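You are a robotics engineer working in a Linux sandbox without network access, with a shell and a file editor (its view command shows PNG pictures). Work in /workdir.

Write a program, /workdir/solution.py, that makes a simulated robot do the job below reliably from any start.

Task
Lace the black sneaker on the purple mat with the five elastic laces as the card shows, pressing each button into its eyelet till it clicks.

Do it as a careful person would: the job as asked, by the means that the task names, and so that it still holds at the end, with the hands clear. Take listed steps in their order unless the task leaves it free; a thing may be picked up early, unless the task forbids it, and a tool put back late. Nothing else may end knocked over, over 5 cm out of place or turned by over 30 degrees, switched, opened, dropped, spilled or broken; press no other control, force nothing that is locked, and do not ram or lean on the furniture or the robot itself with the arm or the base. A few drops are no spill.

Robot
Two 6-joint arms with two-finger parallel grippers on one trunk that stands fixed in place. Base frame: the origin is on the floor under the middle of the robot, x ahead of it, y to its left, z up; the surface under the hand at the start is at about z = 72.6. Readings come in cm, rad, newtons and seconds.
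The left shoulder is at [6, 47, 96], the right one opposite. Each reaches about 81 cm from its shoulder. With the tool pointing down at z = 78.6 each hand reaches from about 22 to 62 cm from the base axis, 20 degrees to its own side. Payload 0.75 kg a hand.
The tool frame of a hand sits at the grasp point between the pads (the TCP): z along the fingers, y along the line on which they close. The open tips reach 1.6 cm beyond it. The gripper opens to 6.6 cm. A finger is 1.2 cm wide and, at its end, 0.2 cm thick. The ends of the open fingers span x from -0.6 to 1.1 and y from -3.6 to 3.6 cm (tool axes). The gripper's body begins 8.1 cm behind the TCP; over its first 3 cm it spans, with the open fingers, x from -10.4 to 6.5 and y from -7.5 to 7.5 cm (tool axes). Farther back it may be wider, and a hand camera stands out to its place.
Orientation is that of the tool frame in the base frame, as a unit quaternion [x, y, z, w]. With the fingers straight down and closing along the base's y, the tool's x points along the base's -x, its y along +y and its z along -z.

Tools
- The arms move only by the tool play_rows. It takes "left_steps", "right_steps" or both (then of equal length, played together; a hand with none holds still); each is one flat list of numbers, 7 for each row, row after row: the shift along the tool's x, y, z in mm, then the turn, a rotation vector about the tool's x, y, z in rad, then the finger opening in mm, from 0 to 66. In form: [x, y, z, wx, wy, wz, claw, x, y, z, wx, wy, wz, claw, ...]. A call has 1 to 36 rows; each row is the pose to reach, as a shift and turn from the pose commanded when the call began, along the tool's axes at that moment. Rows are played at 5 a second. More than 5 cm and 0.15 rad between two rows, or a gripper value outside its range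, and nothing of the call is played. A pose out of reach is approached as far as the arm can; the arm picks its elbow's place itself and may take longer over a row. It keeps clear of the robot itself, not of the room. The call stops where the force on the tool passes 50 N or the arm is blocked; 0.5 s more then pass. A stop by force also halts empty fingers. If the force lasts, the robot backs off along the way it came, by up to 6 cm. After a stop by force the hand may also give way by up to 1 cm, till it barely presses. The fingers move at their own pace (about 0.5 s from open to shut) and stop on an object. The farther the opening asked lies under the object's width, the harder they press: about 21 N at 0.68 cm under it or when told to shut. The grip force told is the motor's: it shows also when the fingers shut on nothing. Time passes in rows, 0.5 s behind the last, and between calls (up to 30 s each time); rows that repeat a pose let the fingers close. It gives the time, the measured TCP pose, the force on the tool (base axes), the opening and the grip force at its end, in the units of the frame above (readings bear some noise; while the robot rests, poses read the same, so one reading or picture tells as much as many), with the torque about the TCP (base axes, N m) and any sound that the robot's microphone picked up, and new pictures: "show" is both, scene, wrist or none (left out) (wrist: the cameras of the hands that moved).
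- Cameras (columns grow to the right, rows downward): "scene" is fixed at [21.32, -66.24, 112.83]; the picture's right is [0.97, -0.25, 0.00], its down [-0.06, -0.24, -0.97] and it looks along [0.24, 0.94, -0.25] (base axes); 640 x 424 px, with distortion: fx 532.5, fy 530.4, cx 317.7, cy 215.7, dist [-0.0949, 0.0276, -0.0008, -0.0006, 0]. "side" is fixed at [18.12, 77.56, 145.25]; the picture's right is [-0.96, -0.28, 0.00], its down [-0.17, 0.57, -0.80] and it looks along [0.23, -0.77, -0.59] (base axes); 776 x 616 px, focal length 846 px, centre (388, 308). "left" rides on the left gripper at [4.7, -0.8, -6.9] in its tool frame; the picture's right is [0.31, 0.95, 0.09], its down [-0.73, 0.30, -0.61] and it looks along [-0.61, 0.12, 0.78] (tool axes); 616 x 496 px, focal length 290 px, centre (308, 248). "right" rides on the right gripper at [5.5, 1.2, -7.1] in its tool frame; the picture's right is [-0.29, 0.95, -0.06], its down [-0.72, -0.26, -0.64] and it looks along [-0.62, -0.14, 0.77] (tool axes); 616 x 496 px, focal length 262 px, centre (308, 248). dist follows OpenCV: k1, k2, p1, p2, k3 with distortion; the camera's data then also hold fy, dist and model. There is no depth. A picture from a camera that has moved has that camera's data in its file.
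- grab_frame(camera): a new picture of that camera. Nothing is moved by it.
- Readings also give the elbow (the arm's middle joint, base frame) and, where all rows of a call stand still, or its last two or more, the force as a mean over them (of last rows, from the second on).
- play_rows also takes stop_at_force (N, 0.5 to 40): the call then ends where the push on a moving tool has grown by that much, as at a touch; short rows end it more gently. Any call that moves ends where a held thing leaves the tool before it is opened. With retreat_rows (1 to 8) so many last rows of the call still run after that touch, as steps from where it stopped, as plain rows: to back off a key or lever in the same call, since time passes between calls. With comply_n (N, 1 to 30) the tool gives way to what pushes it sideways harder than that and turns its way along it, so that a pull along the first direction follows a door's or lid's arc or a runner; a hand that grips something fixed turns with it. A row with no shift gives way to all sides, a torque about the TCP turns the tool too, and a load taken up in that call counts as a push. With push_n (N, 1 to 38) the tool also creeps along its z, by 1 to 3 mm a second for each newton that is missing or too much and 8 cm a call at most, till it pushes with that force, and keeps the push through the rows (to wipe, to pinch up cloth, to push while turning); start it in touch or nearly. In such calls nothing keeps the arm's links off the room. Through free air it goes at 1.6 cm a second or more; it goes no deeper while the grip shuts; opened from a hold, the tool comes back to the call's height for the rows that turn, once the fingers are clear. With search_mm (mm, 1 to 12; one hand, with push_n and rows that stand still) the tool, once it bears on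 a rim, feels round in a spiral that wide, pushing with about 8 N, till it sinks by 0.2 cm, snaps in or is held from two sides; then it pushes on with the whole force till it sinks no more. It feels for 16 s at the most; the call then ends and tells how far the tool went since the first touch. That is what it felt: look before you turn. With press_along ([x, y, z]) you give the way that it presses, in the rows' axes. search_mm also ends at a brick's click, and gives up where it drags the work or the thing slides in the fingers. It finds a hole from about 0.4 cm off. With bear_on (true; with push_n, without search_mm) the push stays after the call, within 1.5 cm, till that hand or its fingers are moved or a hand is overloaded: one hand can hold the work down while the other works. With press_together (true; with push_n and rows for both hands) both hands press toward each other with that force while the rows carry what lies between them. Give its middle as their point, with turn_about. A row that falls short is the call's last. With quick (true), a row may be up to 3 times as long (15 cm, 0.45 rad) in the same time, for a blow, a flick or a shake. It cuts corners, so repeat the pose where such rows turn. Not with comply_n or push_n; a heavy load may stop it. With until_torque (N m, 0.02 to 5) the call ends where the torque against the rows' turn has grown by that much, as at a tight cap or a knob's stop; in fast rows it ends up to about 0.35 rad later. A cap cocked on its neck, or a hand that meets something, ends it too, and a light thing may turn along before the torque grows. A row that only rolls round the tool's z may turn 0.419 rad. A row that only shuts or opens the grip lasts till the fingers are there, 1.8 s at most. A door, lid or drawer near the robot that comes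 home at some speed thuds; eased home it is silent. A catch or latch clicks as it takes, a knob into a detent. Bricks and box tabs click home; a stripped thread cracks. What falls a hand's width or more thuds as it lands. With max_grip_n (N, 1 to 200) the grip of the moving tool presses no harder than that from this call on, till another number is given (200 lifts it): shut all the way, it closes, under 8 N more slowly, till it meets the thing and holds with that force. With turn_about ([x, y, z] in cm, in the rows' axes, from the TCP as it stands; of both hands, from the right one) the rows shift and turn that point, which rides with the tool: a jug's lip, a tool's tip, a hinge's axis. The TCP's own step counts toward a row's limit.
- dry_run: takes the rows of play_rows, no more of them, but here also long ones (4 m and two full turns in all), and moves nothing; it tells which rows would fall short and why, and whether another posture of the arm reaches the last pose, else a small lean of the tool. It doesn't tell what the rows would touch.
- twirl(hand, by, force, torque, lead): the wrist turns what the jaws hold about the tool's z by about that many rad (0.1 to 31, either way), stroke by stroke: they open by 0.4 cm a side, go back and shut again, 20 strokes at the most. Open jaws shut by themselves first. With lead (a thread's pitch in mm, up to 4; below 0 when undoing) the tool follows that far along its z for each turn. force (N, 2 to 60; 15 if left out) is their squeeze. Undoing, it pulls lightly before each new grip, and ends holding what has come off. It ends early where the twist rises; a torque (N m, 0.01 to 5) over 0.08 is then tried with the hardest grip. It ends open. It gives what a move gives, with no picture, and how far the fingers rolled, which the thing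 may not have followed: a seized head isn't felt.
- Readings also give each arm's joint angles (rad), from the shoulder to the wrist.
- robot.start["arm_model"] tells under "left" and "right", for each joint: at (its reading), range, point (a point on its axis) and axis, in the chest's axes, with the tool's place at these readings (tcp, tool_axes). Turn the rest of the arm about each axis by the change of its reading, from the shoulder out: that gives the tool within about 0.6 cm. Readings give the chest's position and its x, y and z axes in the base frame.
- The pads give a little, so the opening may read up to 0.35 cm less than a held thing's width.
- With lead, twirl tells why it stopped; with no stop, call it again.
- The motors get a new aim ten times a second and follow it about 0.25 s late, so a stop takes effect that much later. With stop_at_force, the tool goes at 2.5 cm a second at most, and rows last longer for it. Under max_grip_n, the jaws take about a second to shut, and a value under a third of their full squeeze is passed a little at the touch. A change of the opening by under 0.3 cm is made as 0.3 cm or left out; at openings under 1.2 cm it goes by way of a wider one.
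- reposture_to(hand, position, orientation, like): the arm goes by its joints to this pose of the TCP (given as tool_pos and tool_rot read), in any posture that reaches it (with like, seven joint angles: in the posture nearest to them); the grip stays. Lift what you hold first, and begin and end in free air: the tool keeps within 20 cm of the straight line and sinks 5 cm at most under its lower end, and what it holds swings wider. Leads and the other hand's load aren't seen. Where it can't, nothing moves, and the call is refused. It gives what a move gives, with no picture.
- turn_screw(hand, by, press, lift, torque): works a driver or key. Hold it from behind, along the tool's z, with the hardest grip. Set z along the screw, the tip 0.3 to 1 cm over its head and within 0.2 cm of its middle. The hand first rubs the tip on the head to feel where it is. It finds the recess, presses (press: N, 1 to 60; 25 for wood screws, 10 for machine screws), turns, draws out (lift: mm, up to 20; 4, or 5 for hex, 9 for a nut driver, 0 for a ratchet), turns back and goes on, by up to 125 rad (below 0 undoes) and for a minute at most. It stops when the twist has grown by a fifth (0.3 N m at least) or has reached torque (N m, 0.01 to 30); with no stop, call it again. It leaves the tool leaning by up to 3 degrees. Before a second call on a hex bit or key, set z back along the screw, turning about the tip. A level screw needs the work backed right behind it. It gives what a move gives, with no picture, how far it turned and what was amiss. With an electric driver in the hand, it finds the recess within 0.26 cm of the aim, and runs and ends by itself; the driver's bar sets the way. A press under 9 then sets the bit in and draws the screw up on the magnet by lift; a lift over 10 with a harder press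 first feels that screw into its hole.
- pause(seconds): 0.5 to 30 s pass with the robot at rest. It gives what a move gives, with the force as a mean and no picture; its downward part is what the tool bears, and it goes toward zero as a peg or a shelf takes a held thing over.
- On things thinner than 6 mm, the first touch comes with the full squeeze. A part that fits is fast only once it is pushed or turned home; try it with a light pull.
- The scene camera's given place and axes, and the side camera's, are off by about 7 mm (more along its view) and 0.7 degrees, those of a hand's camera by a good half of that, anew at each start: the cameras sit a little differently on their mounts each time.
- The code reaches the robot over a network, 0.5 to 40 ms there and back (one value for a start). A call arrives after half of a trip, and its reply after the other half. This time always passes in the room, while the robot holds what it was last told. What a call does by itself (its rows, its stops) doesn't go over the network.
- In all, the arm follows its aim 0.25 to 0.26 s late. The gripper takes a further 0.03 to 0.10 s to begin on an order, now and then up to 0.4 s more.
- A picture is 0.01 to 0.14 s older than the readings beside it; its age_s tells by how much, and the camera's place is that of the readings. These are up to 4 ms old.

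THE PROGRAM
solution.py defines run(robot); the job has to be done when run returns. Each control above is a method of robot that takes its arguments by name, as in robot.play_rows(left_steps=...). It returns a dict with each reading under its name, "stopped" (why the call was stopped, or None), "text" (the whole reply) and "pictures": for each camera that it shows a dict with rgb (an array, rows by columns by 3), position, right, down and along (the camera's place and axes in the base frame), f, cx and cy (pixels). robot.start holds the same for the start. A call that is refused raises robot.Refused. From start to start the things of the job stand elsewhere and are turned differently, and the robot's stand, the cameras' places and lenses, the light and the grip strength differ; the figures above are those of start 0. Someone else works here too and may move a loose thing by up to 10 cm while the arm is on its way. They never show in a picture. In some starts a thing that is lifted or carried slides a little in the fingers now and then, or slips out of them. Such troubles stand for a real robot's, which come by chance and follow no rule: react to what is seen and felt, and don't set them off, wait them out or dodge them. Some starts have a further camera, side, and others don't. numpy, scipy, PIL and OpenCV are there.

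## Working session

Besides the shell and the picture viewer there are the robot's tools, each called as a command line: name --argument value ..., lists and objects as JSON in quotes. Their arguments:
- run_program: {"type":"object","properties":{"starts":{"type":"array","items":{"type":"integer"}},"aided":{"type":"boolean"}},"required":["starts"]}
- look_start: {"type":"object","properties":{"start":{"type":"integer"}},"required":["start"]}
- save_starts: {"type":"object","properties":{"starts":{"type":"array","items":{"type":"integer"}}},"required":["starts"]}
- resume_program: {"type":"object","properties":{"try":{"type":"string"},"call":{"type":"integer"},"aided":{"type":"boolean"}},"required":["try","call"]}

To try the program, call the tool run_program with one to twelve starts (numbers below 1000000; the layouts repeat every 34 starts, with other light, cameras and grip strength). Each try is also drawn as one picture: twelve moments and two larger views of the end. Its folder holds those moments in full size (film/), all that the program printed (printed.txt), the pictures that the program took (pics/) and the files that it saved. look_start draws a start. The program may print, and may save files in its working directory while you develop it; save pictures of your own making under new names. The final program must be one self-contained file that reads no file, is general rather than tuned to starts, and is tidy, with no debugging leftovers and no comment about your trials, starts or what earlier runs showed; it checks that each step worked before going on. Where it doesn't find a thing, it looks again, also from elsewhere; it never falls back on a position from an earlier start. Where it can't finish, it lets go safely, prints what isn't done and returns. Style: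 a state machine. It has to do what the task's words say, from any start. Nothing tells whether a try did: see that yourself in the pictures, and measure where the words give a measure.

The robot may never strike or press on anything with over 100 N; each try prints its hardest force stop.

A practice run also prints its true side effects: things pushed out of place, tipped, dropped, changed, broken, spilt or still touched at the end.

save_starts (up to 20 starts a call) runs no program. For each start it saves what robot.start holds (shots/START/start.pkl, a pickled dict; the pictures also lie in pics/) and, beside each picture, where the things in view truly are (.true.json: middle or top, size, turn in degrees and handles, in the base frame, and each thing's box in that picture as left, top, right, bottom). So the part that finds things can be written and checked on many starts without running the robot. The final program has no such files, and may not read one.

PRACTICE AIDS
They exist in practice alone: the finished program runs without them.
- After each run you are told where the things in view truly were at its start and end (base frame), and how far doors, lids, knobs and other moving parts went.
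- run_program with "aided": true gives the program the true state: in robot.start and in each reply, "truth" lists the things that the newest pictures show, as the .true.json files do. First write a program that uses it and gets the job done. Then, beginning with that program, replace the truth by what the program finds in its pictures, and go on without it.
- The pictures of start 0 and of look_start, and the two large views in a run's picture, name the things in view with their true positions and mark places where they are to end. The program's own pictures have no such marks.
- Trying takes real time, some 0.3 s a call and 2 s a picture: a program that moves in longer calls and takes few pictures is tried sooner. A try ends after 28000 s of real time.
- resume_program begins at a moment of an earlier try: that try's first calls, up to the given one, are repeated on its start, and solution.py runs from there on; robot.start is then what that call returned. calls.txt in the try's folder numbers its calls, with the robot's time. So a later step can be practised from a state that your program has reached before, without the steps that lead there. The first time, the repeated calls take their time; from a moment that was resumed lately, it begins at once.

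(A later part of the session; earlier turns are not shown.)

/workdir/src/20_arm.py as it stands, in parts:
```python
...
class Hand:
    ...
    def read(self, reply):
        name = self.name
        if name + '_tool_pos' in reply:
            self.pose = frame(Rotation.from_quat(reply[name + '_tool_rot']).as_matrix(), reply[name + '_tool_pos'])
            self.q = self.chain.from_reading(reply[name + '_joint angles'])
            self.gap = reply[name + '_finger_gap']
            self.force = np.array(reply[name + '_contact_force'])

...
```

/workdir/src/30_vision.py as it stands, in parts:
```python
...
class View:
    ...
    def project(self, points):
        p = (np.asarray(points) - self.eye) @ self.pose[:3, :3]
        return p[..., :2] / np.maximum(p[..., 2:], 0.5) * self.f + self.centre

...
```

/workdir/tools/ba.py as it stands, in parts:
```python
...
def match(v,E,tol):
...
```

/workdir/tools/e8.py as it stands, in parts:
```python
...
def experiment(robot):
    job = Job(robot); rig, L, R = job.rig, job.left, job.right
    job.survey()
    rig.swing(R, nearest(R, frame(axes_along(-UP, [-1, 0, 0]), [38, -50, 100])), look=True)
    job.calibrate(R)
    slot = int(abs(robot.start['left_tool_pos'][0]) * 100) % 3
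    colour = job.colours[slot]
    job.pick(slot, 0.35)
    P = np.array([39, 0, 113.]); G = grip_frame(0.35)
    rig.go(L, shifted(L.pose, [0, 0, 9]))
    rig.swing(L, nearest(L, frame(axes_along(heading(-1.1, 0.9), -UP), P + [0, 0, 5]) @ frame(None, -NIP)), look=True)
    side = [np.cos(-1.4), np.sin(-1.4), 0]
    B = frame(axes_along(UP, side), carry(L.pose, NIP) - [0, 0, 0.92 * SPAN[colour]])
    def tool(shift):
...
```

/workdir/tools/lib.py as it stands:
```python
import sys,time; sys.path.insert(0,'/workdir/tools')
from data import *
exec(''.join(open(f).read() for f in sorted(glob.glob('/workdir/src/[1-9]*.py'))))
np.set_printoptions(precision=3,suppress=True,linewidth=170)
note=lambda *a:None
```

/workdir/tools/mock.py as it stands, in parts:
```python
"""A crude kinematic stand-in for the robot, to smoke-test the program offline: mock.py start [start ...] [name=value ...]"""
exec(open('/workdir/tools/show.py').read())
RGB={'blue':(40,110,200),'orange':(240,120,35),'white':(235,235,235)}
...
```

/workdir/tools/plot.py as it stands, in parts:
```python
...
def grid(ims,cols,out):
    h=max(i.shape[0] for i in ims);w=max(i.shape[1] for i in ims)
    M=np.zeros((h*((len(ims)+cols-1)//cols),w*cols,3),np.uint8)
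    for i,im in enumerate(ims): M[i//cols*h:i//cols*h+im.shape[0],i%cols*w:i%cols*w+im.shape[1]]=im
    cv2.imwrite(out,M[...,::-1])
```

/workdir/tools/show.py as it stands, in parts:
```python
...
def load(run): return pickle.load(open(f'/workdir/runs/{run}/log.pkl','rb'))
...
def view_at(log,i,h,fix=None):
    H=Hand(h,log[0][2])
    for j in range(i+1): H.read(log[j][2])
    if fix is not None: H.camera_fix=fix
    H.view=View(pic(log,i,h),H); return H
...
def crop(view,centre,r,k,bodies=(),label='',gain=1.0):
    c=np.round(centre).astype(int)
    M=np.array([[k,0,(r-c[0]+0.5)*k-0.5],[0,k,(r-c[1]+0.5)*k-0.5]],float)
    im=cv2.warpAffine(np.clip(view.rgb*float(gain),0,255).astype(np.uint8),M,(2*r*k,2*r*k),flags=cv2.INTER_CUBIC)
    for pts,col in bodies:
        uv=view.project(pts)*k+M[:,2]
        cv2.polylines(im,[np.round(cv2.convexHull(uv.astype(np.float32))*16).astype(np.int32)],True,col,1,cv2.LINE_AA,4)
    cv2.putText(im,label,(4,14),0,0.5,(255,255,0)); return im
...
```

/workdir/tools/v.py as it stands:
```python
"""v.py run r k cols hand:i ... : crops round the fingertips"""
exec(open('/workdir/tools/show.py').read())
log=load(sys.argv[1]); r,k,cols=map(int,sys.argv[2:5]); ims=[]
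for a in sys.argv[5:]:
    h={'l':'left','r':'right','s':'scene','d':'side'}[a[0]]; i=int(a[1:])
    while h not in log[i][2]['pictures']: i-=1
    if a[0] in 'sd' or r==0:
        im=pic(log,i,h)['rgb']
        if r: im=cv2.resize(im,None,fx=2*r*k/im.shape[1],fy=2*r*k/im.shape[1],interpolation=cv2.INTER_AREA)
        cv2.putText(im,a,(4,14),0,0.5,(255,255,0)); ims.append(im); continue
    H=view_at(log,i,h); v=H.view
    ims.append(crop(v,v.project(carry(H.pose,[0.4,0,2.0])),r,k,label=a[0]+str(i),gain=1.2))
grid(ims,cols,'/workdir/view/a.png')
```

run_program --starts '[36,63,35,38,41,45]' --aided true

```text
start 36: the program ran to its end; ended at 1329 s after 925 calls; force stops 0; side effects: orange lace a is still touched; orange lace b is still touched; orange lace is still touched; picture: runs/017_start36/film.png
truly, at the start (base frame, cm): white elastic lace middle [46.5, 1.8, 74.5]; white lace button middle [46.8, 3.9, 74.3], turned -99.0 degrees; white lace button middle [46.1, -0.3, 74.3], turned -99.0 degrees; orange elastic lace middle [39.5, 2.9, 74.5]; orange lace button middle [39.9, 5.4, 74.3], turned -99.0 degrees; orange lace button middle [39.2, 0.4, 74.3], turned -99.0 degrees; orange elastic lace middle [49.9, 1.2, 74.5]; orange lace button middle [50.3, 3.8, 74.3], turned -99.0 degrees; orange lace button middle [49.5, -1.3, 74.3], turned -99.0 degrees; blue elastic lace middle [53.4, 0.7, 74.4]; blue lace button middle [53.8, 3.4, 74.3], turned -99.0 degrees; blue lace button middle [53.0, -2.0, 74.3], turned -99.0 degrees; blue elastic lace middle [43.0, 2.3, 74.4]; blue lace button middle [43.4, 5.0, 74.3], turned -99.0 degrees; blue lace button middle [42.6, -0.4, 74.3], turned -99.0 degrees; lasted sneaker middle [41.8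, -15.8, 77.7], turned 177.0 degrees
truly, at the end (base frame, cm): white elastic lace middle [46.3, 1.9, 74.5]; white lace button middle [46.7, 4.0, 74.3], turned -99.0 degrees; white lace button middle [46.0, -0.2, 74.3], turned -99.0 degrees; orange elastic lace middle [41.0, -18.1, 83.2]; orange lace button middle [40.8, -15.7, 83.2], turned -129.0 degrees; orange lace button middle [40.9, -20.7, 84.0], turned -176.0 degrees; orange elastic lace middle [49.8, 1.4, 74.4]; orange lace button middle [50.2, 3.9, 74.3], turned -99.0 degrees; orange lace button middle [49.4, -1.1, 74.3], turned -99.0 degrees; blue elastic lace middle [44.8, -19.1, 82.0]; blue lace button middle [43.8, -16.6, 81.5], turned -59.0 degrees; blue lace button middle [45.8, -21.6, 81.9], turned -11.0 degrees; blue elastic lace middle [44.8, -19.0, 81.8]; blue lace button middle [45.8, -16.5, 82.0], turned -77.0 degrees; blue lace button middle [43.9, -21.6, 81.5], turned -7.0 degrees; lasted sneaker middle [43.8, -19.1, 77.7], turned -179.0 degrees
catch: the hanging button is not in sight
catch: the hanging button is not in sight
catch: the hanging button is not in sight
carry: a button has left the fingers
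catch: the hanging button is not in sight
catch: the fingers have missed the button
catch: the hanging button is not in sight
catch: the hanging button is not in sight
catch: the fingers have missed the button
catch: the hanging button is not in sight
press: the button does not click
catch: the hanging button is not in sight
catch: the hanging button is not in sight
catch: the hanging button is not in sight
catch: the hanging button is not in sight
press: the button does not click
press: the button does not click
press: the button does not click
press: the button does not click
press: the button does not click
Not done: the orange lace from eyelet 2 to 6, the orange lace from eyelet 1 to 7, the white lace from eyelet 0 to 5

start 63: the program ran to its end; ended at 492 s after 257 calls; force stops 0; side effects: none; picture: runs/017_start63/film.png
truly, at the start (base frame, cm): white elastic lace middle [41.4, 0.6, 75.0]; white lace button middle [41.7, 2.7, 74.7], turned -97.0 degrees; white lace button middle [41.1, -1.5, 74.7], turned -97.0 degrees; orange elastic lace middle [34.5, 1.5, 74.9]; orange lace button middle [34.8, 4.0, 74.7], turned -97.0 degrees; orange lace button middle [34.1, -1.1, 74.7], turned -97.0 degrees; orange elastic lace middle [44.9, 0.2, 74.9]; orange lace button middle [45.2, 2.7, 74.7], turned -97.0 degrees; orange lace button middle [44.6, -2.3, 74.7], turned -97.0 degrees; blue elastic lace middle [48.4, -0.2, 74.9]; blue lace button middle [48.7, 2.5, 74.7], turned -97.0 degrees; blue lace button middle [48.0, -2.9, 74.7], turned -97.0 degrees; blue elastic lace middle [37.9, 1.0, 74.9]; blue lace button middle [38.3, 3.7, 74.7], turned -97.0 degrees; blue lace button middle [37.6, -1.6, 74.7], turned -97.0 degrees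; lasted sneaker middle [42.4, -15.4, 78.2], turned 171.0 degrees
truly, at the end (base frame, cm): white elastic lace middle [37.3, -15.1, 80.4]; white lace button middle [37.7, -13.1, 80.3], turned -83.0 degrees; white lace button middle [37.1, -17.1, 80.3], turned -36.0 degrees; orange elastic lace middle [40.1, -15.4, 81.5]; orange lace button middle [41.5, -13.3, 81.5], turned -106.0 degrees; orange lace button middle [39.0, -17.6, 80.9], turned -59.0 degrees; orange elastic lace middle [40.0, -17.0, 81.0]; orange lace button middle [40.5, -15.2, 80.9], turned 155.0 degrees; orange lace button middle [40.7, -18.0, 81.4], turned -62.0 degrees; blue elastic lace middle [43.8, -16.2, 82.5]; blue lace button middle [43.3, -13.5, 82.0], turned -83.0 degrees; blue lace button middle [44.4, -18.8, 82.4], turned -13.0 degrees; blue elastic lace middle [43.9, -16.0, 82.3]; blue lace button middle [45.3, -13.7, 82.4], turned -72.0 degrees; blue lace button middle [42.5, -18.4, 81.9], turned -12.0 degrees; lasted sneaker middle [42.9, -15.9, 78.2], turned 171.0 degrees
All ten buttons have clicked; those in eyelets [1, 2] could not be made out.

start 35: the program ran to its end; ended at 501 s after 225 calls; force stops 0; side effects: none; picture: runs/017_start35/film.png
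truly, at the start (base frame, cm): white elastic lace middle [51.6, 9.8, 74.2]; white lace button middle [51.9, 11.9, 74.0], turned -99.0 degrees; white lace button middle [51.3, 7.8, 74.0], turned -99.0 degrees; orange elastic lace middle [44.7, 10.9, 74.2]; orange lace button middle [45.0, 13.4, 74.0], turned -99.0 degrees; orange lace button middle [44.3, 8.4, 74.0], turned -99.0 degrees; orange elastic lace middle [55.0, 9.3, 74.2]; orange lace button middle [55.4, 11.8, 74.0], turned -99.0 degrees; orange lace button middle [54.7, 6.8, 74.0], turned -99.0 degrees; blue elastic lace middle [58.5, 8.8, 74.2]; blue lace button middle [58.9, 11.5, 74.0], turned -99.0 degrees; blue lace button middle [58.1, 6.1, 74.0], turned -99.0 degrees; blue elastic lace middle [48.1, 10.4, 74.2]; blue lace button middle [48.5, 13.0, 74.0], turned -99.0 degrees; blue lace button middle [47.7, 7.7, 74.0], turned -99.0 degrees; lasted sneaker middle [41.0, -5.9, 77.5], turned 174.0 degrees
truly, at the end (base frame, cm): white elastic lace middle [51.3, 9.9, 74.2]; white lace button middle [51.7, 12.0, 74.0], turned -98.0 degrees; white lace button middle [51.0, 7.9, 74.0], turned -98.0 degrees; orange elastic lace middle [44.4, 11.0, 74.2]; orange lace button middle [44.8, 13.5, 74.0], turned -98.0 degrees; orange lace button middle [44.0, 8.4, 74.0], turned -98.0 degrees; orange elastic lace middle [54.8, 9.4, 74.2]; orange lace button middle [55.2, 12.0, 74.0], turned -98.0 degrees; orange lace button middle [54.4, 6.9, 74.0], turned -98.0 degrees; blue elastic lace middle [58.3, 8.9, 74.2]; blue lace button middle [58.7, 11.6, 74.0], turned -98.0 degrees; blue lace button middle [57.9, 6.2, 74.0], turned -98.0 degrees; blue elastic lace middle [42.0, -6.0, 81.6]; blue lace button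 middle [43.3, -3.6, 81.7], turned -41.0 degrees; blue lace button middle [40.7, -8.4, 81.1], turned -4.0 degrees; lace block middle [51.3, 9.9, 72.9], turned -98.0 degrees
pick: the button is not where it was
pick: the button is not where it was
pick: the button is not where it was
pick: the button is not where it was
pick: the button is not where it was
pick: the button is not where it was
pick: the button is not where it was
pick: the button is not where it was
pick: the button is not where it was
pick: the button is not where it was
pick: the button is not where it was
pick: the button is not where it was
pick: the button is not where it was
pick: the button is not where it was
pick: the button is not where it was
pick: the button is not where it was
pick: the button is not where it was
pick: the button is not where it was
pick: the button is not where it was
pick: the button is not where it was
Not done: the blue lace from eyelet 3 to 9, the orange lace from eyelet 2 to 6, the orange lace from eyelet 1 to 7, the white lace from eyelet 0 to 5

start 38: the program ran to its end; ended at 721 s after 504 calls; force stops 0; side effects: blue lace b is still touched; blue lace is still touched; picture: runs/017_start38/film.png
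truly, at the start (base frame, cm): white elastic lace middle [43.5, 18.2, 75.4]; white lace button middle [43.3, 20.3, 75.2], turned -84.0 degrees; white lace button middle [43.7, 16.1, 75.2], turned -84.0 degrees; orange elastic lace middle [36.5, 17.5, 75.4]; orange lace button middle [36.3, 20.0, 75.2], turned -84.0 degrees; orange lace button middle [36.8, 15.0, 75.2], turned -84.0 degrees; orange elastic lace middle [47.0, 18.5, 75.4]; orange lace button middle [46.7, 21.1, 75.2], turned -84.0 degrees; orange lace button middle [47.2, 16.0, 75.2], turned -84.0 degrees; blue elastic lace middle [50.5, 18.9, 75.4]; blue lace button middle [50.2, 21.6, 75.2], turned -84.0 degrees; blue lace button middle [50.7, 16.2, 75.2], turned -84.0 degrees; blue elastic lace middle [40.0, 17.9, 75.4]; blue lace button middle [39.7, 20.6, 75.2], turned -84.0 degrees; blue lace button middle [40.3, 15.1, 75.2], turned -84.0 degrees; lasted sneaker middle [42.4, 1.8, 78.7], turned -171.0 degrees
truly, at the end (base frame, cm): white elastic lace middle [43.4, 18.3, 75.4]; white lace button middle [43.3, 20.4, 75.2], turned -85.0 degrees; white lace button middle [43.6, 16.2, 75.2], turned -87.0 degrees; orange elastic lace middle [36.5, 17.6, 75.4]; orange lace button middle [36.3, 20.2, 75.2], turned -85.0 degrees; orange lace button middle [36.7, 15.1, 75.2], turned -85.0 degrees; orange elastic lace middle [46.9, 18.5, 75.4]; orange lace button middle [46.7, 21.1, 75.2], turned -85.0 degrees; orange lace button middle [47.1, 16.0, 75.2], turned -86.0 degrees; blue elastic lace middle [48.8, -17.5, 83.0]; blue lace button middle [47.1, -14.8, 82.3], turned -56.0 degrees; blue lace button middle [50.4, -20.0, 83.5], turned 63.0 degrees; blue elastic lace middle [48.8, -16.7,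 82.7]; blue lace button middle [48.9, -14.0, 82.7], turned -31.0 degrees; blue lace button middle [48.8, -19.4, 82.2], turned 34.0 degrees; lasted sneaker middle [47.9, -17.1, 78.5], turned -159.0 degrees
pick: the button is not where it was
press: the eyelet is not where it was
press: the eyelet is not where it was
press: the eyelet is not where it was
press: a move was stopped (stopped in row 7 (right hand): the arm was blocked; the commanded pose is now the measured one)
press: the eyelet is not where it was
press: the eyelet is not where it was
press: the eyelet is not where it was
press: a move was stopped (stopped in row 3 (right hand): the arm was blocked; the commanded pose is now the measured one)
press: the eyelet is not where it was
press: the eyelet is not where it was
press: the eyelet is not where it was
turn_in: the shoe is not where it was
press: the eyelet is not where it was
turn_in: the shoe is not where it was
turn_in: the shoe is not where it was
turn_in: the shoe is not where it was
turn_in: the shoe is not where it was
turn_in: the shoe is not where it was
press: the button does not click
Not done: the blue lace from eyelet 3 to 9, the orange lace from eyelet 2 to 6, the orange lace from eyelet 1 to 7, the white lace from eyelet 0 to 5

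start 41: the program ran to its end; ended at 789 s after 496 calls; force stops 0; side effects: orange lace b is still touched; picture: runs/017_start41/film.png
truly, at the start (base frame, cm): white elastic lace middle [42.0, 13.0, 74.8]; white lace button middle [41.8, 15.1, 74.6], turned -85.0 degrees; white lace button middle [42.2, 10.9, 74.6], turned -85.0 degrees; orange elastic lace middle [35.0, 12.4, 74.8]; orange lace button middle [34.8, 14.9, 74.6], turned -85.0 degrees; orange lace button middle [35.2, 9.9, 74.6], turned -85.0 degrees; orange elastic lace middle [45.5, 13.3, 74.8]; orange lace button middle [45.3, 15.8, 74.6], turned -85.0 degrees; orange lace button middle [45.7, 10.7, 74.6], turned -85.0 degrees; blue elastic lace middle [49.0, 13.5, 74.8]; blue lace button middle [48.7, 16.3, 74.6], turned -85.0 degrees; blue lace button middle [49.2, 10.8, 74.6], turned -85.0 degrees; blue elastic lace middle [38.5, 12.7, 74.8]; blue lace button middle [38.3, 15.4, 74.6], turned -85.0 degrees; blue lace button middle [38.7, 10.0, 74.6], turned -85.0 degrees; lasted sneaker middle [42.8, -5.7, 78.1], turned 175.0 degrees
truly, at the end (base frame, cm): white elastic lace middle [41.7, 13.3, 74.8]; white lace button middle [41.5, 15.4, 74.6], turned -85.0 degrees; white lace button middle [41.9, 11.2, 74.6], turned -85.0 degrees; orange elastic lace middle [34.5, -6.0, 81.3]; orange lace button middle [34.5, -3.5, 81.4], turned -63.0 degrees; orange lace button middle [34.5, -8.5, 80.7], turned 43.0 degrees; orange elastic lace middle [34.3, -4.3, 83.3]; orange lace button middle [32.8, -4.3, 80.7], turned -52.0 degrees; orange lace button middle [35.9, -4.3, 85.4], turned 2.0 degrees; blue elastic lace middle [38.0, -4.9, 82.3]; blue lace button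 middle [36.3, -2.8, 81.9], turned -40.0 degrees; blue lace button middle [39.9, -6.9, 82.3], turned 83.0 degrees; blue elastic lace middle [38.0, -4.7, 82.1]; blue lace button middle [38.1, -2.0, 82.3], turned -40.0 degrees; blue lace button middle [38.0, -7.4, 81.8], turned -2.0 degrees; lasted sneaker middle [37.1, -5.1, 78.1], turned -160.0 degrees
press: the eyelet is not where it was
press: the eyelet is not where it was
press: the eyelet is not where it was
press: the eyelet is not where it was
press: the eyelet is not where it was
press: the eyelet is not where it was
catch: the fingers have missed the button
catch: the fingers have missed the button
press: the eyelet is not where it was
turn_in: the shoe is not where it was
turn_in: the shoe is not where it was
turn_in: the shoe is not where it was
turn_in: the shoe is not where it was
turn_in: the shoe is not where it was
turn_in: the shoe is not where it was
turn_in: the shoe is not where it was
turn_in: the shoe is not where it was
turn_in: the shoe is not where it was
turn_in: the shoe is not where it was
turn_in: the shoe is not where it was
Not done: the orange lace from eyelet 1 to 7, the white lace from eyelet 0 to 5

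start 45: the program ran to its end; ended at 726 s after 437 calls; force stops 0; side effects: none; picture: runs/017_start45/film.png
truly, at the start (base frame, cm): white elastic lace middle [52.6, 13.4, 74.9]; white lace button middle [52.8, 15.5, 74.7], turned -94.0 degrees; white lace button middle [52.5, 11.3, 74.7], turned -94.0 degrees; orange elastic lace middle [45.6, 13.9, 74.9]; orange lace button middle [45.8, 16.5, 74.7], turned -94.0 degrees; orange lace button middle [45.4, 11.4, 74.7], turned -94.0 degrees; orange elastic lace middle [56.1, 13.1, 74.9]; orange lace button middle [56.3, 15.7, 74.7], turned -94.0 degrees; orange lace button middle [55.9, 10.6, 74.7], turned -94.0 degrees; blue elastic lace middle [59.6, 12.8, 74.9]; blue lace button middle [59.8, 15.5, 74.7], turned -94.0 degrees; blue lace button middle [59.4, 10.1, 74.7], turned -94.0 degrees; blue elastic lace middle [49.1, 13.7, 74.9]; blue lace button middle [49.3, 16.4, 74.7], turned -94.0 degrees; blue lace button middle [48.9, 11.0, 74.7], turned -94.0 degrees; lasted sneaker middle [39.9, -4.9, 78.2], turned 178.0 degrees
truly, at the end (base frame, cm): white elastic lace middle [32.4, -4.2, 80.4]; white lace button middle [32.5, -2.2, 80.3], turned -80.0 degrees; white lace button middle [32.5, -6.3, 80.3], turned -5.0 degrees; orange elastic lace middle [35.3, -4.1, 81.3]; orange lace button middle [36.2, -1.8, 81.5], turned -105.0 degrees; orange lace button middle [34.4, -6.5, 80.9], turned 142.0 degrees; orange elastic lace middle [35.2, -4.3, 81.4]; orange lace button middle [34.3, -1.9, 80.8], turned -80.0 degrees; orange lace button middle [36.2, -6.6, 81.4], turned -21.0 degrees; blue elastic lace middle [39.0, -4.3, 82.4]; blue lace button middle [38.1, -1.7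, 82.0], turned -57.0 degrees; blue lace button middle [40.0, -6.8, 82.4], turned 52.0 degrees; blue elastic lace middle [39.0, -4.1, 82.3]; blue lace button middle [40.1, -1.5, 82.4], turned -54.0 degrees; blue lace button middle [38.1, -6.7, 81.9], turned 0.0 degrees; yellow duster middle [36.0, -27.9, 72.9], its own corners [[48.8, -40.9, 72.9], [49.1, -15.2, 72.9], [23.2, -14.9, 72.9], [23.0, -40.6, 72.9]], 99% lying open
pick: the button is not where it was
pick: the button is not where it was
pick: the button is not where it was
press: the eyelet is not where it was
All ten buttons have clicked; those in eyelets [1] could not be made out.
```

```bash
cd /workdir; ls -la runs/017_*/log.pkl; cat > tools/d.sh <<'EOF'
#!/bin/bash
# d.sh run first last [pattern]: debug lines between two calls
awk -v a=$2 -v b=$3 '{n=substr($1,2)+0; if(n>=a&&n<=b)print}' /workdir/runs/$1/debug.txt | grep -E "${4:-\] [a-zA-Z]}" | sed -E 's/ t=[0-9.]*//; s/  +/ /g; s/\[ /[/g; s/ \]/]/g; s/([ [-])0\./\1./g' | cut -c1-${W:-170}
EOF
chmod +x tools/d.sh; for s in 36 63 35 38 41 45; do echo "== $s"; tools/d.sh 017_start$s 0 999 "CLICK|camera" | tr '\n' ' '; echo; done
```

```text
-rw-r--r-- 1 agent agent 10377268 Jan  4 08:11 runs/017_start35/log.pkl
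-rw-r--r-- 1 agent agent 76961355 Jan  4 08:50 runs/017_start36/log.pkl
-rw-r--r-- 1 agent agent 39021296 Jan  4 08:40 runs/017_start38/log.pkl
-rw-r--r-- 1 agent agent 37876772 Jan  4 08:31 runs/017_start41/log.pkl
-rw-r--r-- 1 agent agent 31349654 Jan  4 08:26 runs/017_start45/log.pkl
-rw-r--r-- 1 agent agent 15809846 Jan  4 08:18 runs/017_start63/log.pkl
== 36
[1] camera left [.3 -.08 -.08] 1.0 [1] camera right [.63 -.13 -.67] 1.0 [44] CLICK 4 1 [76] CLICK 8 2 [110] CLICK 3 0 [139] CLICK 9 2 
== 63
[1] camera left [-.29 .53 .48] .974 [1] camera right [-.56 -.61 .44] 1.0 [30] CLICK 4 0 [44] CLICK 8 0 [78] CLICK 3 0 [92] CLICK 9 0 [122] CLICK 2 0 [135] CLICK 6 0 [166] CLICK 1 0 [179] CLICK 7 0 [231] CLICK 0 2 [248] CLICK 5 0 
== 35
[1] camera left [.68 .2 -.41] .855 [1] camera right [.1 .25 -.76] .967 [33] CLICK 4 0 [48] CLICK 8 0 
== 38
[1] camera left [.1 .13 -.18] .778 [2] camera left [.12 .1 -.21] .758 [3] camera left [.14 .12 -.25] .952 [3] camera right [.13 -.07 -.14] .771 [4] camera right [.13 -.07 -.15] 1.0 [66] CLICK 4 0 [86] CLICK 8 0 [133] CLICK 3 1 
== 41
[1] camera left [-.21 .07 .4] .897 [1] camera right [-.56 .13 .08] 1.0 [67] CLICK 4 3 [85] CLICK 8 0 [232] CLICK 3 0 [250] CLICK 9 0 [283] CLICK 2 0 [309] CLICK 6 1 [407] CLICK 1 4 
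== 45
[1] camera left [-.86 .47 1.05] 1.0 [1] camera right [.25 -.02 -.3] .969 [42] CLICK 4 1 [64] CLICK 8 1 [136] CLICK 3 0 [180] CLICK 9 3 [220] CLICK 2 0 [237] CLICK 6 0 [283] CLICK 1 1 [298] CLICK 7 0 [386] CLICK 0 3 [428] CLICK 5 3 
```

```bash
cd /workdir; cat > tools/tr.py <<'EOF'
"""tr.py run first last name [step]: true places, printed when they change; sounds and stops"""
import pickle,sys
log=pickle.load(open(f'/workdir/runs/{sys.argv[1]}/log.pkl','rb')); a,b=int(sys.argv[2]),int(sys.argv[3]); name=sys.argv[4]; tol=float(sys.argv[5]) if len(sys.argv)>5 else 0.15
last=[]
for i,(n,kw,r) in enumerate(log):
    T=[t for t in r.get('truth') or [] if name in t['name']]
    new=[t for t in T if not any(max(abs(x-y) for x,y in zip(t['centre'],u['centre']))<tol and abs(t.get('tilt',0)-u.get('tilt',0))<4 for u in last)]
    if new: last=[u for u in last if any(max(abs(x-y) for x,y in zip(t['centre'],u['centre']))<tol for t in T if t not in new)]+new if len(T)>=len(last) else last+new
    if a<=i<=b and (new or r.get('heard') or r.get('stopped')): print(i,*[f"{t['centre']}/{t.get('tilt')}/{t.get('yaw')}".replace(',','') for t in new],r.get('heard') or '',r.get('stopped') or '')
EOF
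tools/d.sh 017_start63 157 182; python3 tools/tr.py 017_start63 160 257 "orange lace button" 0.35
```

```text
[157] identify left 4 [.48 .12 .28 -. -.01 .01] [0, 1, 2, 3, 4, 5, 6, 7, 8, 9] [] 3.662 5.947
[157] identify right 4 [-.73 .15 .01 -.02 .05 .01] [0, 1, 3, 4, 5, 7, 8] [] 3.058 4.313
[158] follow left [-.25 -.11 -.04 .01 -.01 .01] [0, 1, 2, 3, 5, 6, 7, 8, 9] [] 2.897 6.221
[158] follow right [.11 -.01 -.08 .01 .01 .] [0, 1, 3, 5, 6, 7, 9] [] 2.839 5.086
[159] follow left [-.07 -.12 -.04 -.01 .02 -.01] [0, 1, 2, 4, 5, 6, 7] [9] 2.752 4.36
[159] follow right [.02 .03 .03 . . .] [0, 1, 2, 5, 6, 9] [] 2.729 4.472
[159] carry [. -2. 4.] [-1.19 .97 .85 .56 .85 -1.14] [.5 .35 1.94 .81 .73 .07] 2.747
[159] STATE press
[161] aim [. .] [-.18 -.06] [.32 -.08 -.48]
[162] aim [. .] [-.07 -.06] [.31 -.08 -.36]
[163] touch [.21 -.03] [.34 -.04 -.13] [-5.6 13. 2.9]
[164] touch [-.06 -.1] [-.07 -.1 .01] [-5.2 8.7 3.]
[165] push5 [-.11 -.11 .09] [-8.5 19.3 10.2]
[166] push9 [.04 .01 .57] [-.1 1.7 10.4]
[166] CLICK 1 0
[166] STATE let_go
[170] STATE turn_in
[171] follow right [.13 -.18 -.01 . -.01 -.02] [0, 1, 2, 3, 4, 5, 6, 8, 9] [] 3.202 6.241
[172] follow right [.19 -.05 -.06 .01 -.03 -.] [0, 2, 3, 4, 5, 6, 7] [1, 8] 1.959 4.969
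[172] STATE press
[174] aim [. .] [-.03 -.07] [.29 .09 -.4]
[175] touch [.05 .06] [.19 .13 -.17] [.4 2.4 4.5]
[176] touch [.09 -.04] [.05 -.06 .05] [-1.4 . 4.8]
[177] push5 [-.1 -.05 .33] [-4.9 -5.2 7.9]
[178] push9 [-.12 -.04 .72] [-3.9 -4.8 9.2]
[179] push13 [-.13 -.06 .96] [-8.7 -5. 18.7]
[179] CLICK 7 0
[179] STATE let_go
160 [38.5 -12.4 81.8]/17/-92.0  
164 [39.1 -12.8 81.6]/18/-93.0  
166 [39.1 -12.9 81.0]/18/-94.0 snap 
168 [39.1 -13.0 81.3]/14/-91.0  
171 [39.3 -17.6 84.2]/23/-53.0  
172 [40.3 -15.1 81.0]/95/161.0 [39.6 -18.6 84.0]/20/-64.0 pop 
173 [40.2 -15.0 81.0]/103/151.0 [39.6 -17.9 83.0]/22/-63.0  
174 [39.8 -18.0 82.5]/22/-63.0  
176 [40.1 -18.0 82.1]/23/-63.0  
178 [40.3 -17.8 81.5]/23/-63.0  
179 snap 
220 [40.3 -15.1 80.9]/99/155.0  
230 [41.3 -13.4 81.5]/21/-106.0  
231 snap 
246 [38.9 -17.7 80.9]/17/-59.0 [40.7 -18.1 81.4]/24/-62.0  
248 snap 
```

```bash
cd /workdir; python3 tools/tr.py 017_start63 160 182 "sneaker" 0.05;  python3 tools/tr.py 017_start63 163 173 "orange lace button" 0.05; for s in 36 63 35 38 41 45; do python3 tools/tr.py 017_start$s 0 999 zzz | cut -c1-60 | tr '\n' ';'; echo; done; python3 tools/v.py 017_start63 100 2 3 l165 l166 r159 r171 r172 r175
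```

```text
166 snap 
172 pop 
179 snap 
163 [38.7 -12.6 81.6]/18/-93.0  
164 [39.1 -12.8 81.6]/18/-93.0  
165 [39.1 -12.8 81.5]/18/-93.0  
166 [38.6 -17.4 80.9]/18/-59.0 [39.1 -12.9 81.0]/18/-94.0 snap 
167 [39.1 -12.8 81.2]/18/-93.0  
168 [39.1 -13.0 81.3]/14/-91.0  
171 [39.3 -17.6 84.2]/23/-53.0  
172 [40.3 -15.1 81.0]/95/161.0 [39.6 -18.6 84.0]/20/-64.0 pop 
173 [40.2 -15.0 81.0]/103/151.0 [39.6 -17.9 83.0]/22/-63.0  
44 snap ;76 snap ;110 snap ;139 snap ;
30 snap ;44 snap ;78 snap ;92 snap ;122 snap ;135 snap ;166 snap ;172 pop ;179 snap ;231 snap ;248 snap ;
33 snap ;48 snap ;
66 snap ;86 snap ;133 snap ;199  stopped in row 7 (right hand): the arm was blocked; the;300  stopped in row 3 (right hand): the arm was blocked; the;
67 snap ;85 snap ;232 snap ;250 snap ;283 snap ;309 snap ;407 snap ;
42 snap ;64 snap ;136 snap ;180 snap ;220 snap ;237 snap ;283 snap ;298 snap ;386 snap ;428 snap ;
```

View /workdir/view/a.png

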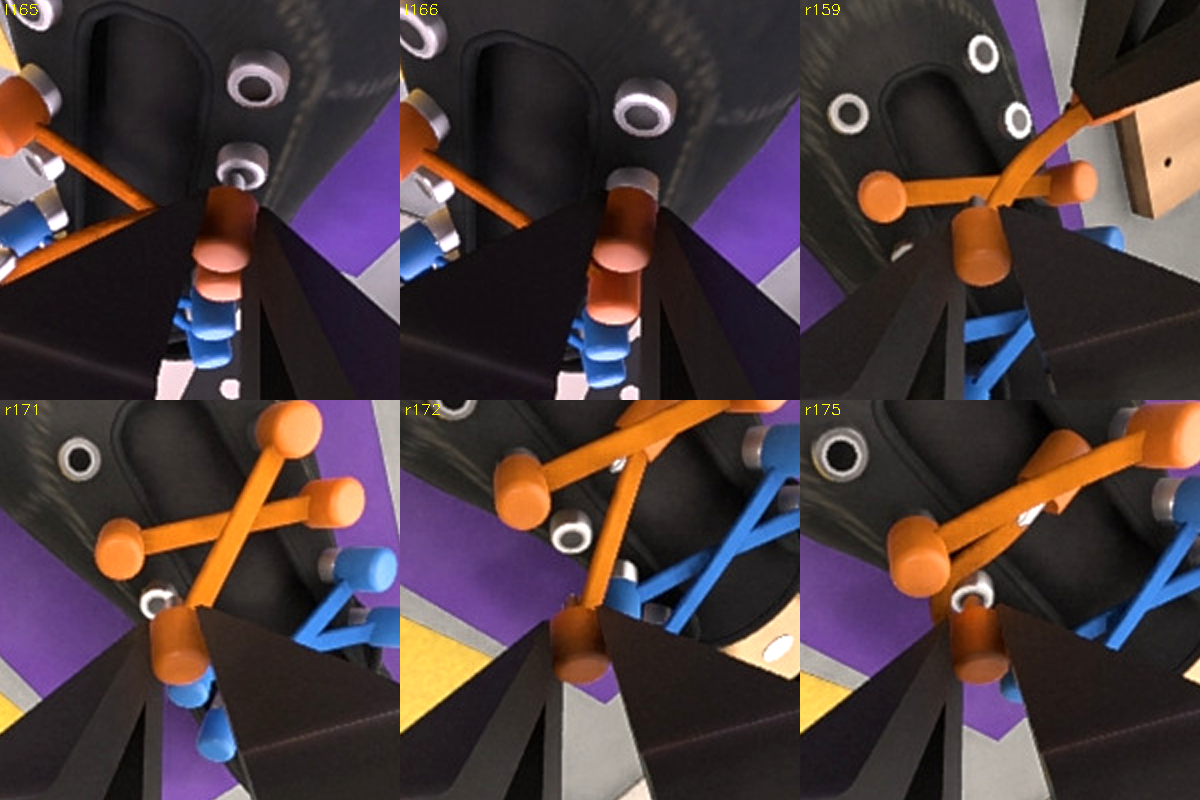

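```bash
cd /workdir; cat > /tmp/t.py <<'EOF'
exec(open('/workdir/tools/show.py').read())
log=load('017_start63')
for i in (122,123,124,125,127,128,165,166,167,168,169,170,171,172):
    r=log[i][2]; print(i,r.get('left_tool_pos'),r.get('left_finger_gap'),r.get('left_contact_force'),*[f"{t['centre']}/{t.get('tilt')}".replace(',','') for t in r['truth'] if 'orange lace button' in t['name'] and t['centre'][1]<-8])
print(log[172][2]['text'][:300]); print(log[166][2]['heard'],log[172][2]['heard'])
ims=[]
for h,i,P in (('right',171,[39.6,-13.2,81]),('right',127,[41.3,-13.3,81.5])):
    v=view_at(log,i,h).view; ims.append(crop(v,v.project(np.array(P)),50,5))
grid(ims,2,'/workdir/view/a.png')
EOF
python3 /tmp/t.py
```

```text
122 [40.4, -12.79, 83.42] 0.93 [-3.6, 11.1, 9.9] [41.1 -13.0 81.5]/21 [39.8 -16.8 84.4]/39
123 [40.42, -12.77, 83.43] 0.93 [-3.8, 10.3, -1.9] [41.1 -13.0 81.5]/21 [39.8 -16.8 84.4]/39
124 [40.48, -12.79, 83.62] 2.04 [-6.0, 12.6, -2.2] [41.1 -13.0 81.5]/21 [39.8 -16.8 84.4]/39
125 [37.23, -9.7, 90.79] 2.04 [8.4, -17.1, -3.0] [41.1 -13.0 81.5]/21 [39.8 -16.8 84.4]/39
127 [34.85, 24.19, 101.05] 2.04 [7.8, -7.4, 1.9] [41.1 -13.0 81.5]/21 [38.6 -17.1 84.1]/17
128 [34.85, 24.19, 101.05] 2.04 [8.1, -6.7, 1.6] [41.1 -13.1 81.5]/19 [37.7 -17.6 83.6]/19
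165 [38.23, -12.79, 83.49] 0.93 [-8.5, 19.3, 10.2] [41.1 -13.1 81.5]/20 [38.6 -17.3 80.9]/18 [39.1 -12.8 81.5]/18 [39.2 -16.8 84.3]/41
166 [38.2, -12.8, 82.96] 0.93 [-0.1, 1.7, 10.4] [41.1 -13.1 81.5]/20 [38.6 -17.4 80.9]/18 [39.1 -12.9 81.0]/18 [39.2 -16.8 84.3]/41
167 [38.24, -12.78, 83.21] 0.93 [-6.4, 15.9, -1.2] [41.1 -13.1 81.5]/20 [38.6 -17.4 80.9]/18 [39.1 -12.8 81.2]/18 [39.2 -16.8 84.3]/41
168 [38.23, -12.7, 83.26] 2.04 [-4.3, 13.0, -1.6] [41.1 -13.1 81.5]/20 [38.6 -17.4 80.9]/17 [39.1 -13.0 81.3]/14 [39.2 -16.8 84.3]/41
169 [34.46, -10.51, 90.82] 2.04 [8.1, -19.1, -2.1] [41.1 -13.1 81.5]/20 [38.6 -17.4 80.9]/17 [39.1 -13.0 81.3]/14 [39.2 -16.8 84.3]/41
170 [34.89, 24.12, 100.93] 2.04 [7.2, -7.2, 1.1] [41.1 -13.1 81.5]/20 [38.6 -17.4 80.9]/17 [39.1 -13.0 81.3]/14 [39.2 -16.8 84.3]/41
171 [34.89, 24.12, 100.93] 2.04 [8.1, -7.6, 1.3] [41.1 -13.1 81.5]/20 [38.6 -17.4 80.9]/17 [39.1 -13.0 81.3]/13 [39.3 -17.6 84.2]/23
172 [34.89, 24.12, 100.93] 2.04 [8.3, -6.0, 0.0] [41.1 -13.1 81.5]/20 [38.6 -17.4 80.9]/17 [40.3 -15.1 81.0]/95 [39.6 -18.6 84.0]/20
time_s: 354.1
left_tool_pos: [34.89, 24.12, 100.93]
left_tool_rot: [0.166, 0.966, -0.119, 0.157]
left_contact_force: [8.3, -6.0, 0.0]
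left_wrist_torque: [-0.13, -0.29, 0.02]
left_finger_gap: 2.04
left_grip_force: 0.0
left_joint angles: [0.632, -0.192, 0.0, 2.007, 0.089, 0.939, 0.25]
left_elbow: [6.0
snap pop
```

```bash
cd /workdir; tools/d.sh 017_start41 22 46 "\] [a-zA-Z]|  shoe"; python3 tools/tr.py 017_start41 0 496 sneaker 0.5
```

```text
[22] identify left 4 [-.12 .77 -.4 .05 .02 -.05] [0, 1, 2, 3, 4, 5, 6, 7, 8, 9] [] 5.48 4.635
[22] identify right 4 [.09 -.33 .11 -.02 -.03 -.02] [0, 1, 2, 3, 4, 5, 6, 7, 8, 9] [] 5.331 3.546
[23] follow left [.07 -.18 .05 -. -. .] [1, 2, 3, 4, 8, 9] [] 2.972 2.909
[23] follow right [-.09 .01 . . . .] [0, 1, 2, 3, 4, 5, 6, 7, 8, 9] [] 5.498 5.23
[24] follow left [-.05 -.14 .01 .02 -.01 .01] [1, 2, 3, 4] [] 1.915 2.56
[24] follow right [-.07 -.01 -.03 . -. .] [1, 2, 3, 4, 5, 6, 7, 8, 9] [] 4.782 5.051
[24] carry [-2. -2. 6.5] [-.93 .69 1.35 .27 .53 -1.49] [.66 .52 1.62 .65 .63 .27] 4.377
[24] STATE press
[25] shoe left [. -.02 .01 -.02 . -.01] [1, 2, 4, 8] [3]
[26] shoe left [.03 -.04 -.02 -.01 .01 -.] [1, 2, 4, 8] []
[26] aim [. .] [.04 .04] [.27 -.09 -.27]
[27] shoe left [-.01 -.02 -.01 . . -.] [1, 2, 3, 4, 8] []
[27] touch [.15 .05] [.17 .04 -.02] [-7.8 8.1 4.]
[28] shoe left [-.01 .01 -.03 -. . .] [1, 2, 3, 8] []
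[28] touch [-.07 -.1] [-.15 -.06 .09] [-8.8 8.4 4.6]
[29] shoe left [.02 -.08 .01 . -. -.] [1, 2, 3, 8] []
[29] touch [-.11 -.05] [-.19 -. .1] [-7.9 8.8 6.6]
[30] shoe left [.04 -.05 .01 . -. -.] [1, 2, 3, 8] []
[30] push5 [-.21 .02 .1] [-8.1 12.1 11.6]
[31] shoe left [.06 -.03 -. -. -. -.] [1, 2, 3, 8] []
[31] push9 [-.21 .02 .11] [-8. 11.7 14.4]
[32] shoe left [-.05 .07 -.01 . -. .] [1, 2, 4, 8] []
[33] shoe left [.02 -.02 -.01 -. . -.] [1, 2, 4, 8] []
[34] shoe left [.02 -.05 .04 -. -. .] [1, 2, 3, 4, 8] []
[34] aim [.05 .] [.14 .18] [.32 .08 -.22]
[35] shoe left [-.02 .03 -.09 . .01 -.] [1, 2, 4, 8] []
[35] aim [.05 .] [-.25 -.06] [.06 -.23 -.37]
[36] shoe left [.04 . -.03 -. .01 .] [1, 2, 4, 8] []
[36] aim [.05 .] [-.07 -.12] [.25 -.3 -.38]
[37] shoe left [-.01 .01 .01 -. . -.] [1, 2, 3, 4, 8] []
[37] touch [.04 -.06] [.22 -.15 -.2] [-3.3 4.6 3.5]
[38] shoe left [.02 -.05 .04 . -.01 .] [1, 2, 3, 8] []
[38] touch [-.04 .01] [.03 -.02 -.08] [-6.4 8.6 2.9]
[39] shoe left [-.04 -. .05 . -.01 .] [1, 2, 3, 4, 8] []
[39] push5 [-.06 .1 .11] [-3.9 5.4 8.1]
[40] shoe left [.04 -.01 -.03 -. .01 -.] [1, 2, 3, 8] []
[40] push9 [-.06 -. .17] [-7.2 9.4 14.3]
[41] shoe left [-.01 .01 -. -. . .] [1, 2, 3, 8] []
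[41] push13 [-.04 -.01 .28] [-8.2 13.1 16.7]
[42] shoe left [-. -. .02 . -. .] [1, 2, 3, 4, 8] []
[42] push17 [-.04 .01 .32] [-7.7 14.1 21.2]
[43] shoe left [.02 -.01 -.01 . . -.] [1, 2, 3, 8] []
[43] push21 [-.03 .01 .33] [-6.3 11.5 22.4]
[44] shoe left [-.11 .32 -.11 -.01 . .02] [] [1, 2, 3, 8]
[45] shoe left [-.16 .21 -. -.02 . .01] [] [1, 2, 3, 8]
[46] shoe left [-.57 .36 .33 .04 .01 .05] [1, 2, 8] []
[46] aim [.15 .] [.06 -.13] [-.1 -.04 .18]
0 [42.8 -5.7 78.1]/0/175.0  
44 [42.5 -5.0 78.1]/0/179.0  
46 [42.5 -5.4 78.3]/4/179.0  
51 [42.2 -5.1 78.1]/0/-177.0  
65 [42.5 -5.6 78.1]/0/-178.0  
67 snap 
85 snap 
121 [42.1 -5.0 78.1]/0/-177.0  
144 [41.3 -4.2 78.1]/0/-177.0  
158 [40.6 -3.3 78.1]/0/-178.0  
174 [39.7 -2.2 78.1]/0/-178.0  
188 [38.9 -1.3 78.1]/0/-177.0  
216 [38.3 -0.6 78.1]/0/-177.0  
232 snap 
250 snap 
283 snap 
296 [38.8 -0.8 78.1]/0/-176.0  
309 snap 
375 [38.2 -0.5 78.1]/0/-177.0  
407 snap 
440 [37.2 -1.3 78.1]/1/-176.0  
445 [37.3 -1.5 79.4]/10/-173.0  
446 [36.6 -2.5 81.0]/18/-167.0  
450 [36.3 -2.6 81.9]/20/-168.0  
451 [36.4 -2.9 81.3]/20/-162.0  
455 [36.2 -3.0 82.0]/21/-163.0  
456 [36.3 -2.7 80.7]/21/-160.0  
460 [37.1 -5.1 78.1]/0/-160.0  
```

```bash
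cd /workdir; cat > tools/pr.py <<'EOF'
"""pr.py run : one line for each try at an eyelet"""
import re,sys
for run in sys.argv[1:]:
    print('==',run); line=''; last=''
    for l in open(f'/workdir/runs/{run}/debug.txt'):
        m=re.match(r'\[(\d+) t=\S+\] (\S+)(.*)',l)
        if not m: continue
        V=[[round(100*float(x)) for x in g.split()] for g in re.findall(r'\[([-\d. e]*)\]',m[3])] if m[2].startswith(('touch','push')) else None
        if m[2]=='touch': last=f'{m[1]} land {V[0][0]},{V[0][1]} d{V[1][2]} |'
        elif m[2].startswith('push'): line=(line or last)+f' {V[0][2]}'; end=f' @{V[0][0]},{V[0][1]} F{V[1][2]/100:.0f}'
        elif m[2] in('CLICK','aim','SETBACK','STATE'):
            if line: print(line+end,m[2]+m[3] if m[2] in('CLICK','SETBACK') else '')
            line=''
EOF
python3 tools/pr.py 017_start41 017_start45 017_start63 017_start35 | cut -c1-110
```

```text
== 017_start41
29 land -11,-5 d10 | 10 11 @-21,2 F14 
38 land -4,1 d-8 | 11 17 28 32 33 @-3,1 F22 
52 land 12,-50 d-41 | 36 @62,-64 F0 
62 land 7,-21 d4 | 11 22 35 43 75 @-7,1 F23 CLICK 4 3
79 land -4,14 d17 | 22 32 40 43 47 82 @-10,-7 F21 CLICK 8 0
115 land -2,-11 d-4 | 12 20 29 36 37 @-4,2 F23 SETBACK the eyelet is not where it was
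132 land -20,-17 d7 | 8 6 @-26,-14 F16 
139 land -1,-4 d-6 | 12 24 33 36 @-4,-4 F21 SETBACK the eyelet is not where it was
153 land -5,-10 d-7 | 8 26 28 30 @0,-1 F22 SETBACK the eyelet is not where it was
169 land -9,-8 d0 | 7 22 28 35 @-4,-9 F20 SETBACK the eyelet is not where it was
183 land -6,-8 d-1 | 3 20 28 32 @1,-5 F21 SETBACK the eyelet is not where it was
200 land -22,-4 d-1 | 0 7 @-15,-5 F14 
210 land -1,-20 d6 | 6 15 30 32 38 @-2,-3 F24 SETBACK the eyelet is not where it was
227 land 2,-5 d-1 | 12 21 26 35 69 @-1,-3 F21 CLICK 3 0
244 land 7,9 d30 | 34 45 49 49 52 72 @-9,1 F22 CLICK 9 0
278 land -8,-5 d-6 | 5 10 27 32 60 @-1,-2 F21 CLICK 2 0
295 land -15,5 d20 | 24 24 @-29,4 F17 
302 land 6,19 d22 | 31 37 45 50 53 53 86 @-12,-8 F26 CLICK 6 1
360 land -4,-10 d7 | 14 15 @-21,-10 F18 
370 land 3,-12 d10 | 17 29 31 37 @-7,-4 F23 
381 land -12,-1 d7 | 13 28 32 36 @-7,-4 F22 
391 land 9,-1 d3 | 15 24 30 32 @-1,1 F22 
402 land 8,-14 d17 | 31 31 34 40 61 @-1,-1 F22 CLICK 1 4
421 land 9,16 d8 | 9 10 @1,13 F16 
431 land -2,12 d22 | 24 39 39 43 47 51 51 67 @-16,-8 F32 SETBACK the eyelet is not where it was
== 017_start45
30 land 5,1 d12 | 21 24 @-9,-3 F13 
37 land -4,-7 d3 | 13 26 31 39 68 @-9,2 F20 CLICK 4 1
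52 land -7,9 d12 | 13 16 @-20,1 F15 
61 land -1,14 d16 | 30 35 55 @-2,-2 F17 CLICK 8 1
132 land 7,-18 d17 | 20 42 66 82 @-8,9 F21 CLICK 3 0
148 land -9,13 d25 | 23 25 @-26,17 F17 
157 land 13,-6 d4 | 24 24 25 @13,-17 F16 
165 land -1,-15 d28 | 35 38 39 36 @-26,-15 F23 
174 land -4,3 d15 | 43 59 62 64 70 90 @-10,-5 F20 CLICK 9 3
213 land 11,-12 d30 | 39 53 53 63 69 72 83 @-15,2 F27 CLICK 2 0
230 land 4,5 d17 | 30 42 44 49 53 52 69 @-15,-3 F25 CLICK 6 0
269 land -5,-21 d10 | 11 12 @-17,-20 F18 
278 land -6,6 d-12 | 20 29 37 43 64 @-3,1 F21 CLICK 1 1
293 land 17,-1 d23 | 50 60 66 68 101 @-19,-11 F22 CLICK 7 0
328 land 4,-7 d4 | 9 30 30 33 @1,5 F24 
338 land 81,36 d87 | 88 @57,38 F14 SETBACK the eyelet is not where it was
350 land 9,-6 d-27 | -18 -15 @24,-8 F16 
359 land 2,-9 d3 | 6 5 4 @-2,-10 F20 
369 land 4,-5 d-17 | -14 0 0 -4 @29,2 F20 
379 land 27,-6 d34 | 44 45 46 42 47 47 78 @-1,-1 F26 CLICK 0 3
398 land 9,24 d5 | 2 2 @4,31 F18 
405 land -4,11 d-26 | 5 4 5 @20,11 F22 
415 land 3,17 d11 | 13 13 13 @-9,17 F22 
425 land 17,3 d22 | 36 58 79 @1,-2 F19 CLICK 5 3
== 017_start63
28 land -9,4 d-1 | 26 59 @-2,-6 F11 CLICK 4 0
42 land 2,-9 d17 | 41 75 @-11,-4 F10 CLICK 8 0
75 land -12,-11 d9 | 10 32 75 @-5,0 F13 CLICK 3 0
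90 land 9,2 d23 | 40 64 @-18,3 F9 CLICK 9 0
120 land -1,-10 d-4 | 22 59 @2,-3 F10 CLICK 2 0
132 land -5,3 d8 | 37 72 79 @-2,-4 F14 CLICK 6 0
164 land -6,-10 d1 | 9 57 @4,1 F10 CLICK 1 0
176 land 9,-4 d5 | 33 72 96 @-13,-6 F19 CLICK 7 0
209 land 5,-26 d2 | -1 -4 @3,-22 F17 
220 land -8,-20 d-6 | -1 -2 -1 @-8,-21 F19 
229 land 5,0 d2 | 29 75 @2,-2 F11 CLICK 0 2
245 land -12,16 d-2 | 0 40 68 @3,7 F15 CLICK 5 0
== 017_start35
29 land 0,-10 d2 | 22 35 57 78 @-3,0 F18 CLICK 4 0
44 land 8,18 d23 | 31 42 53 78 @-6,-5 F20 CLICK 8 0
```

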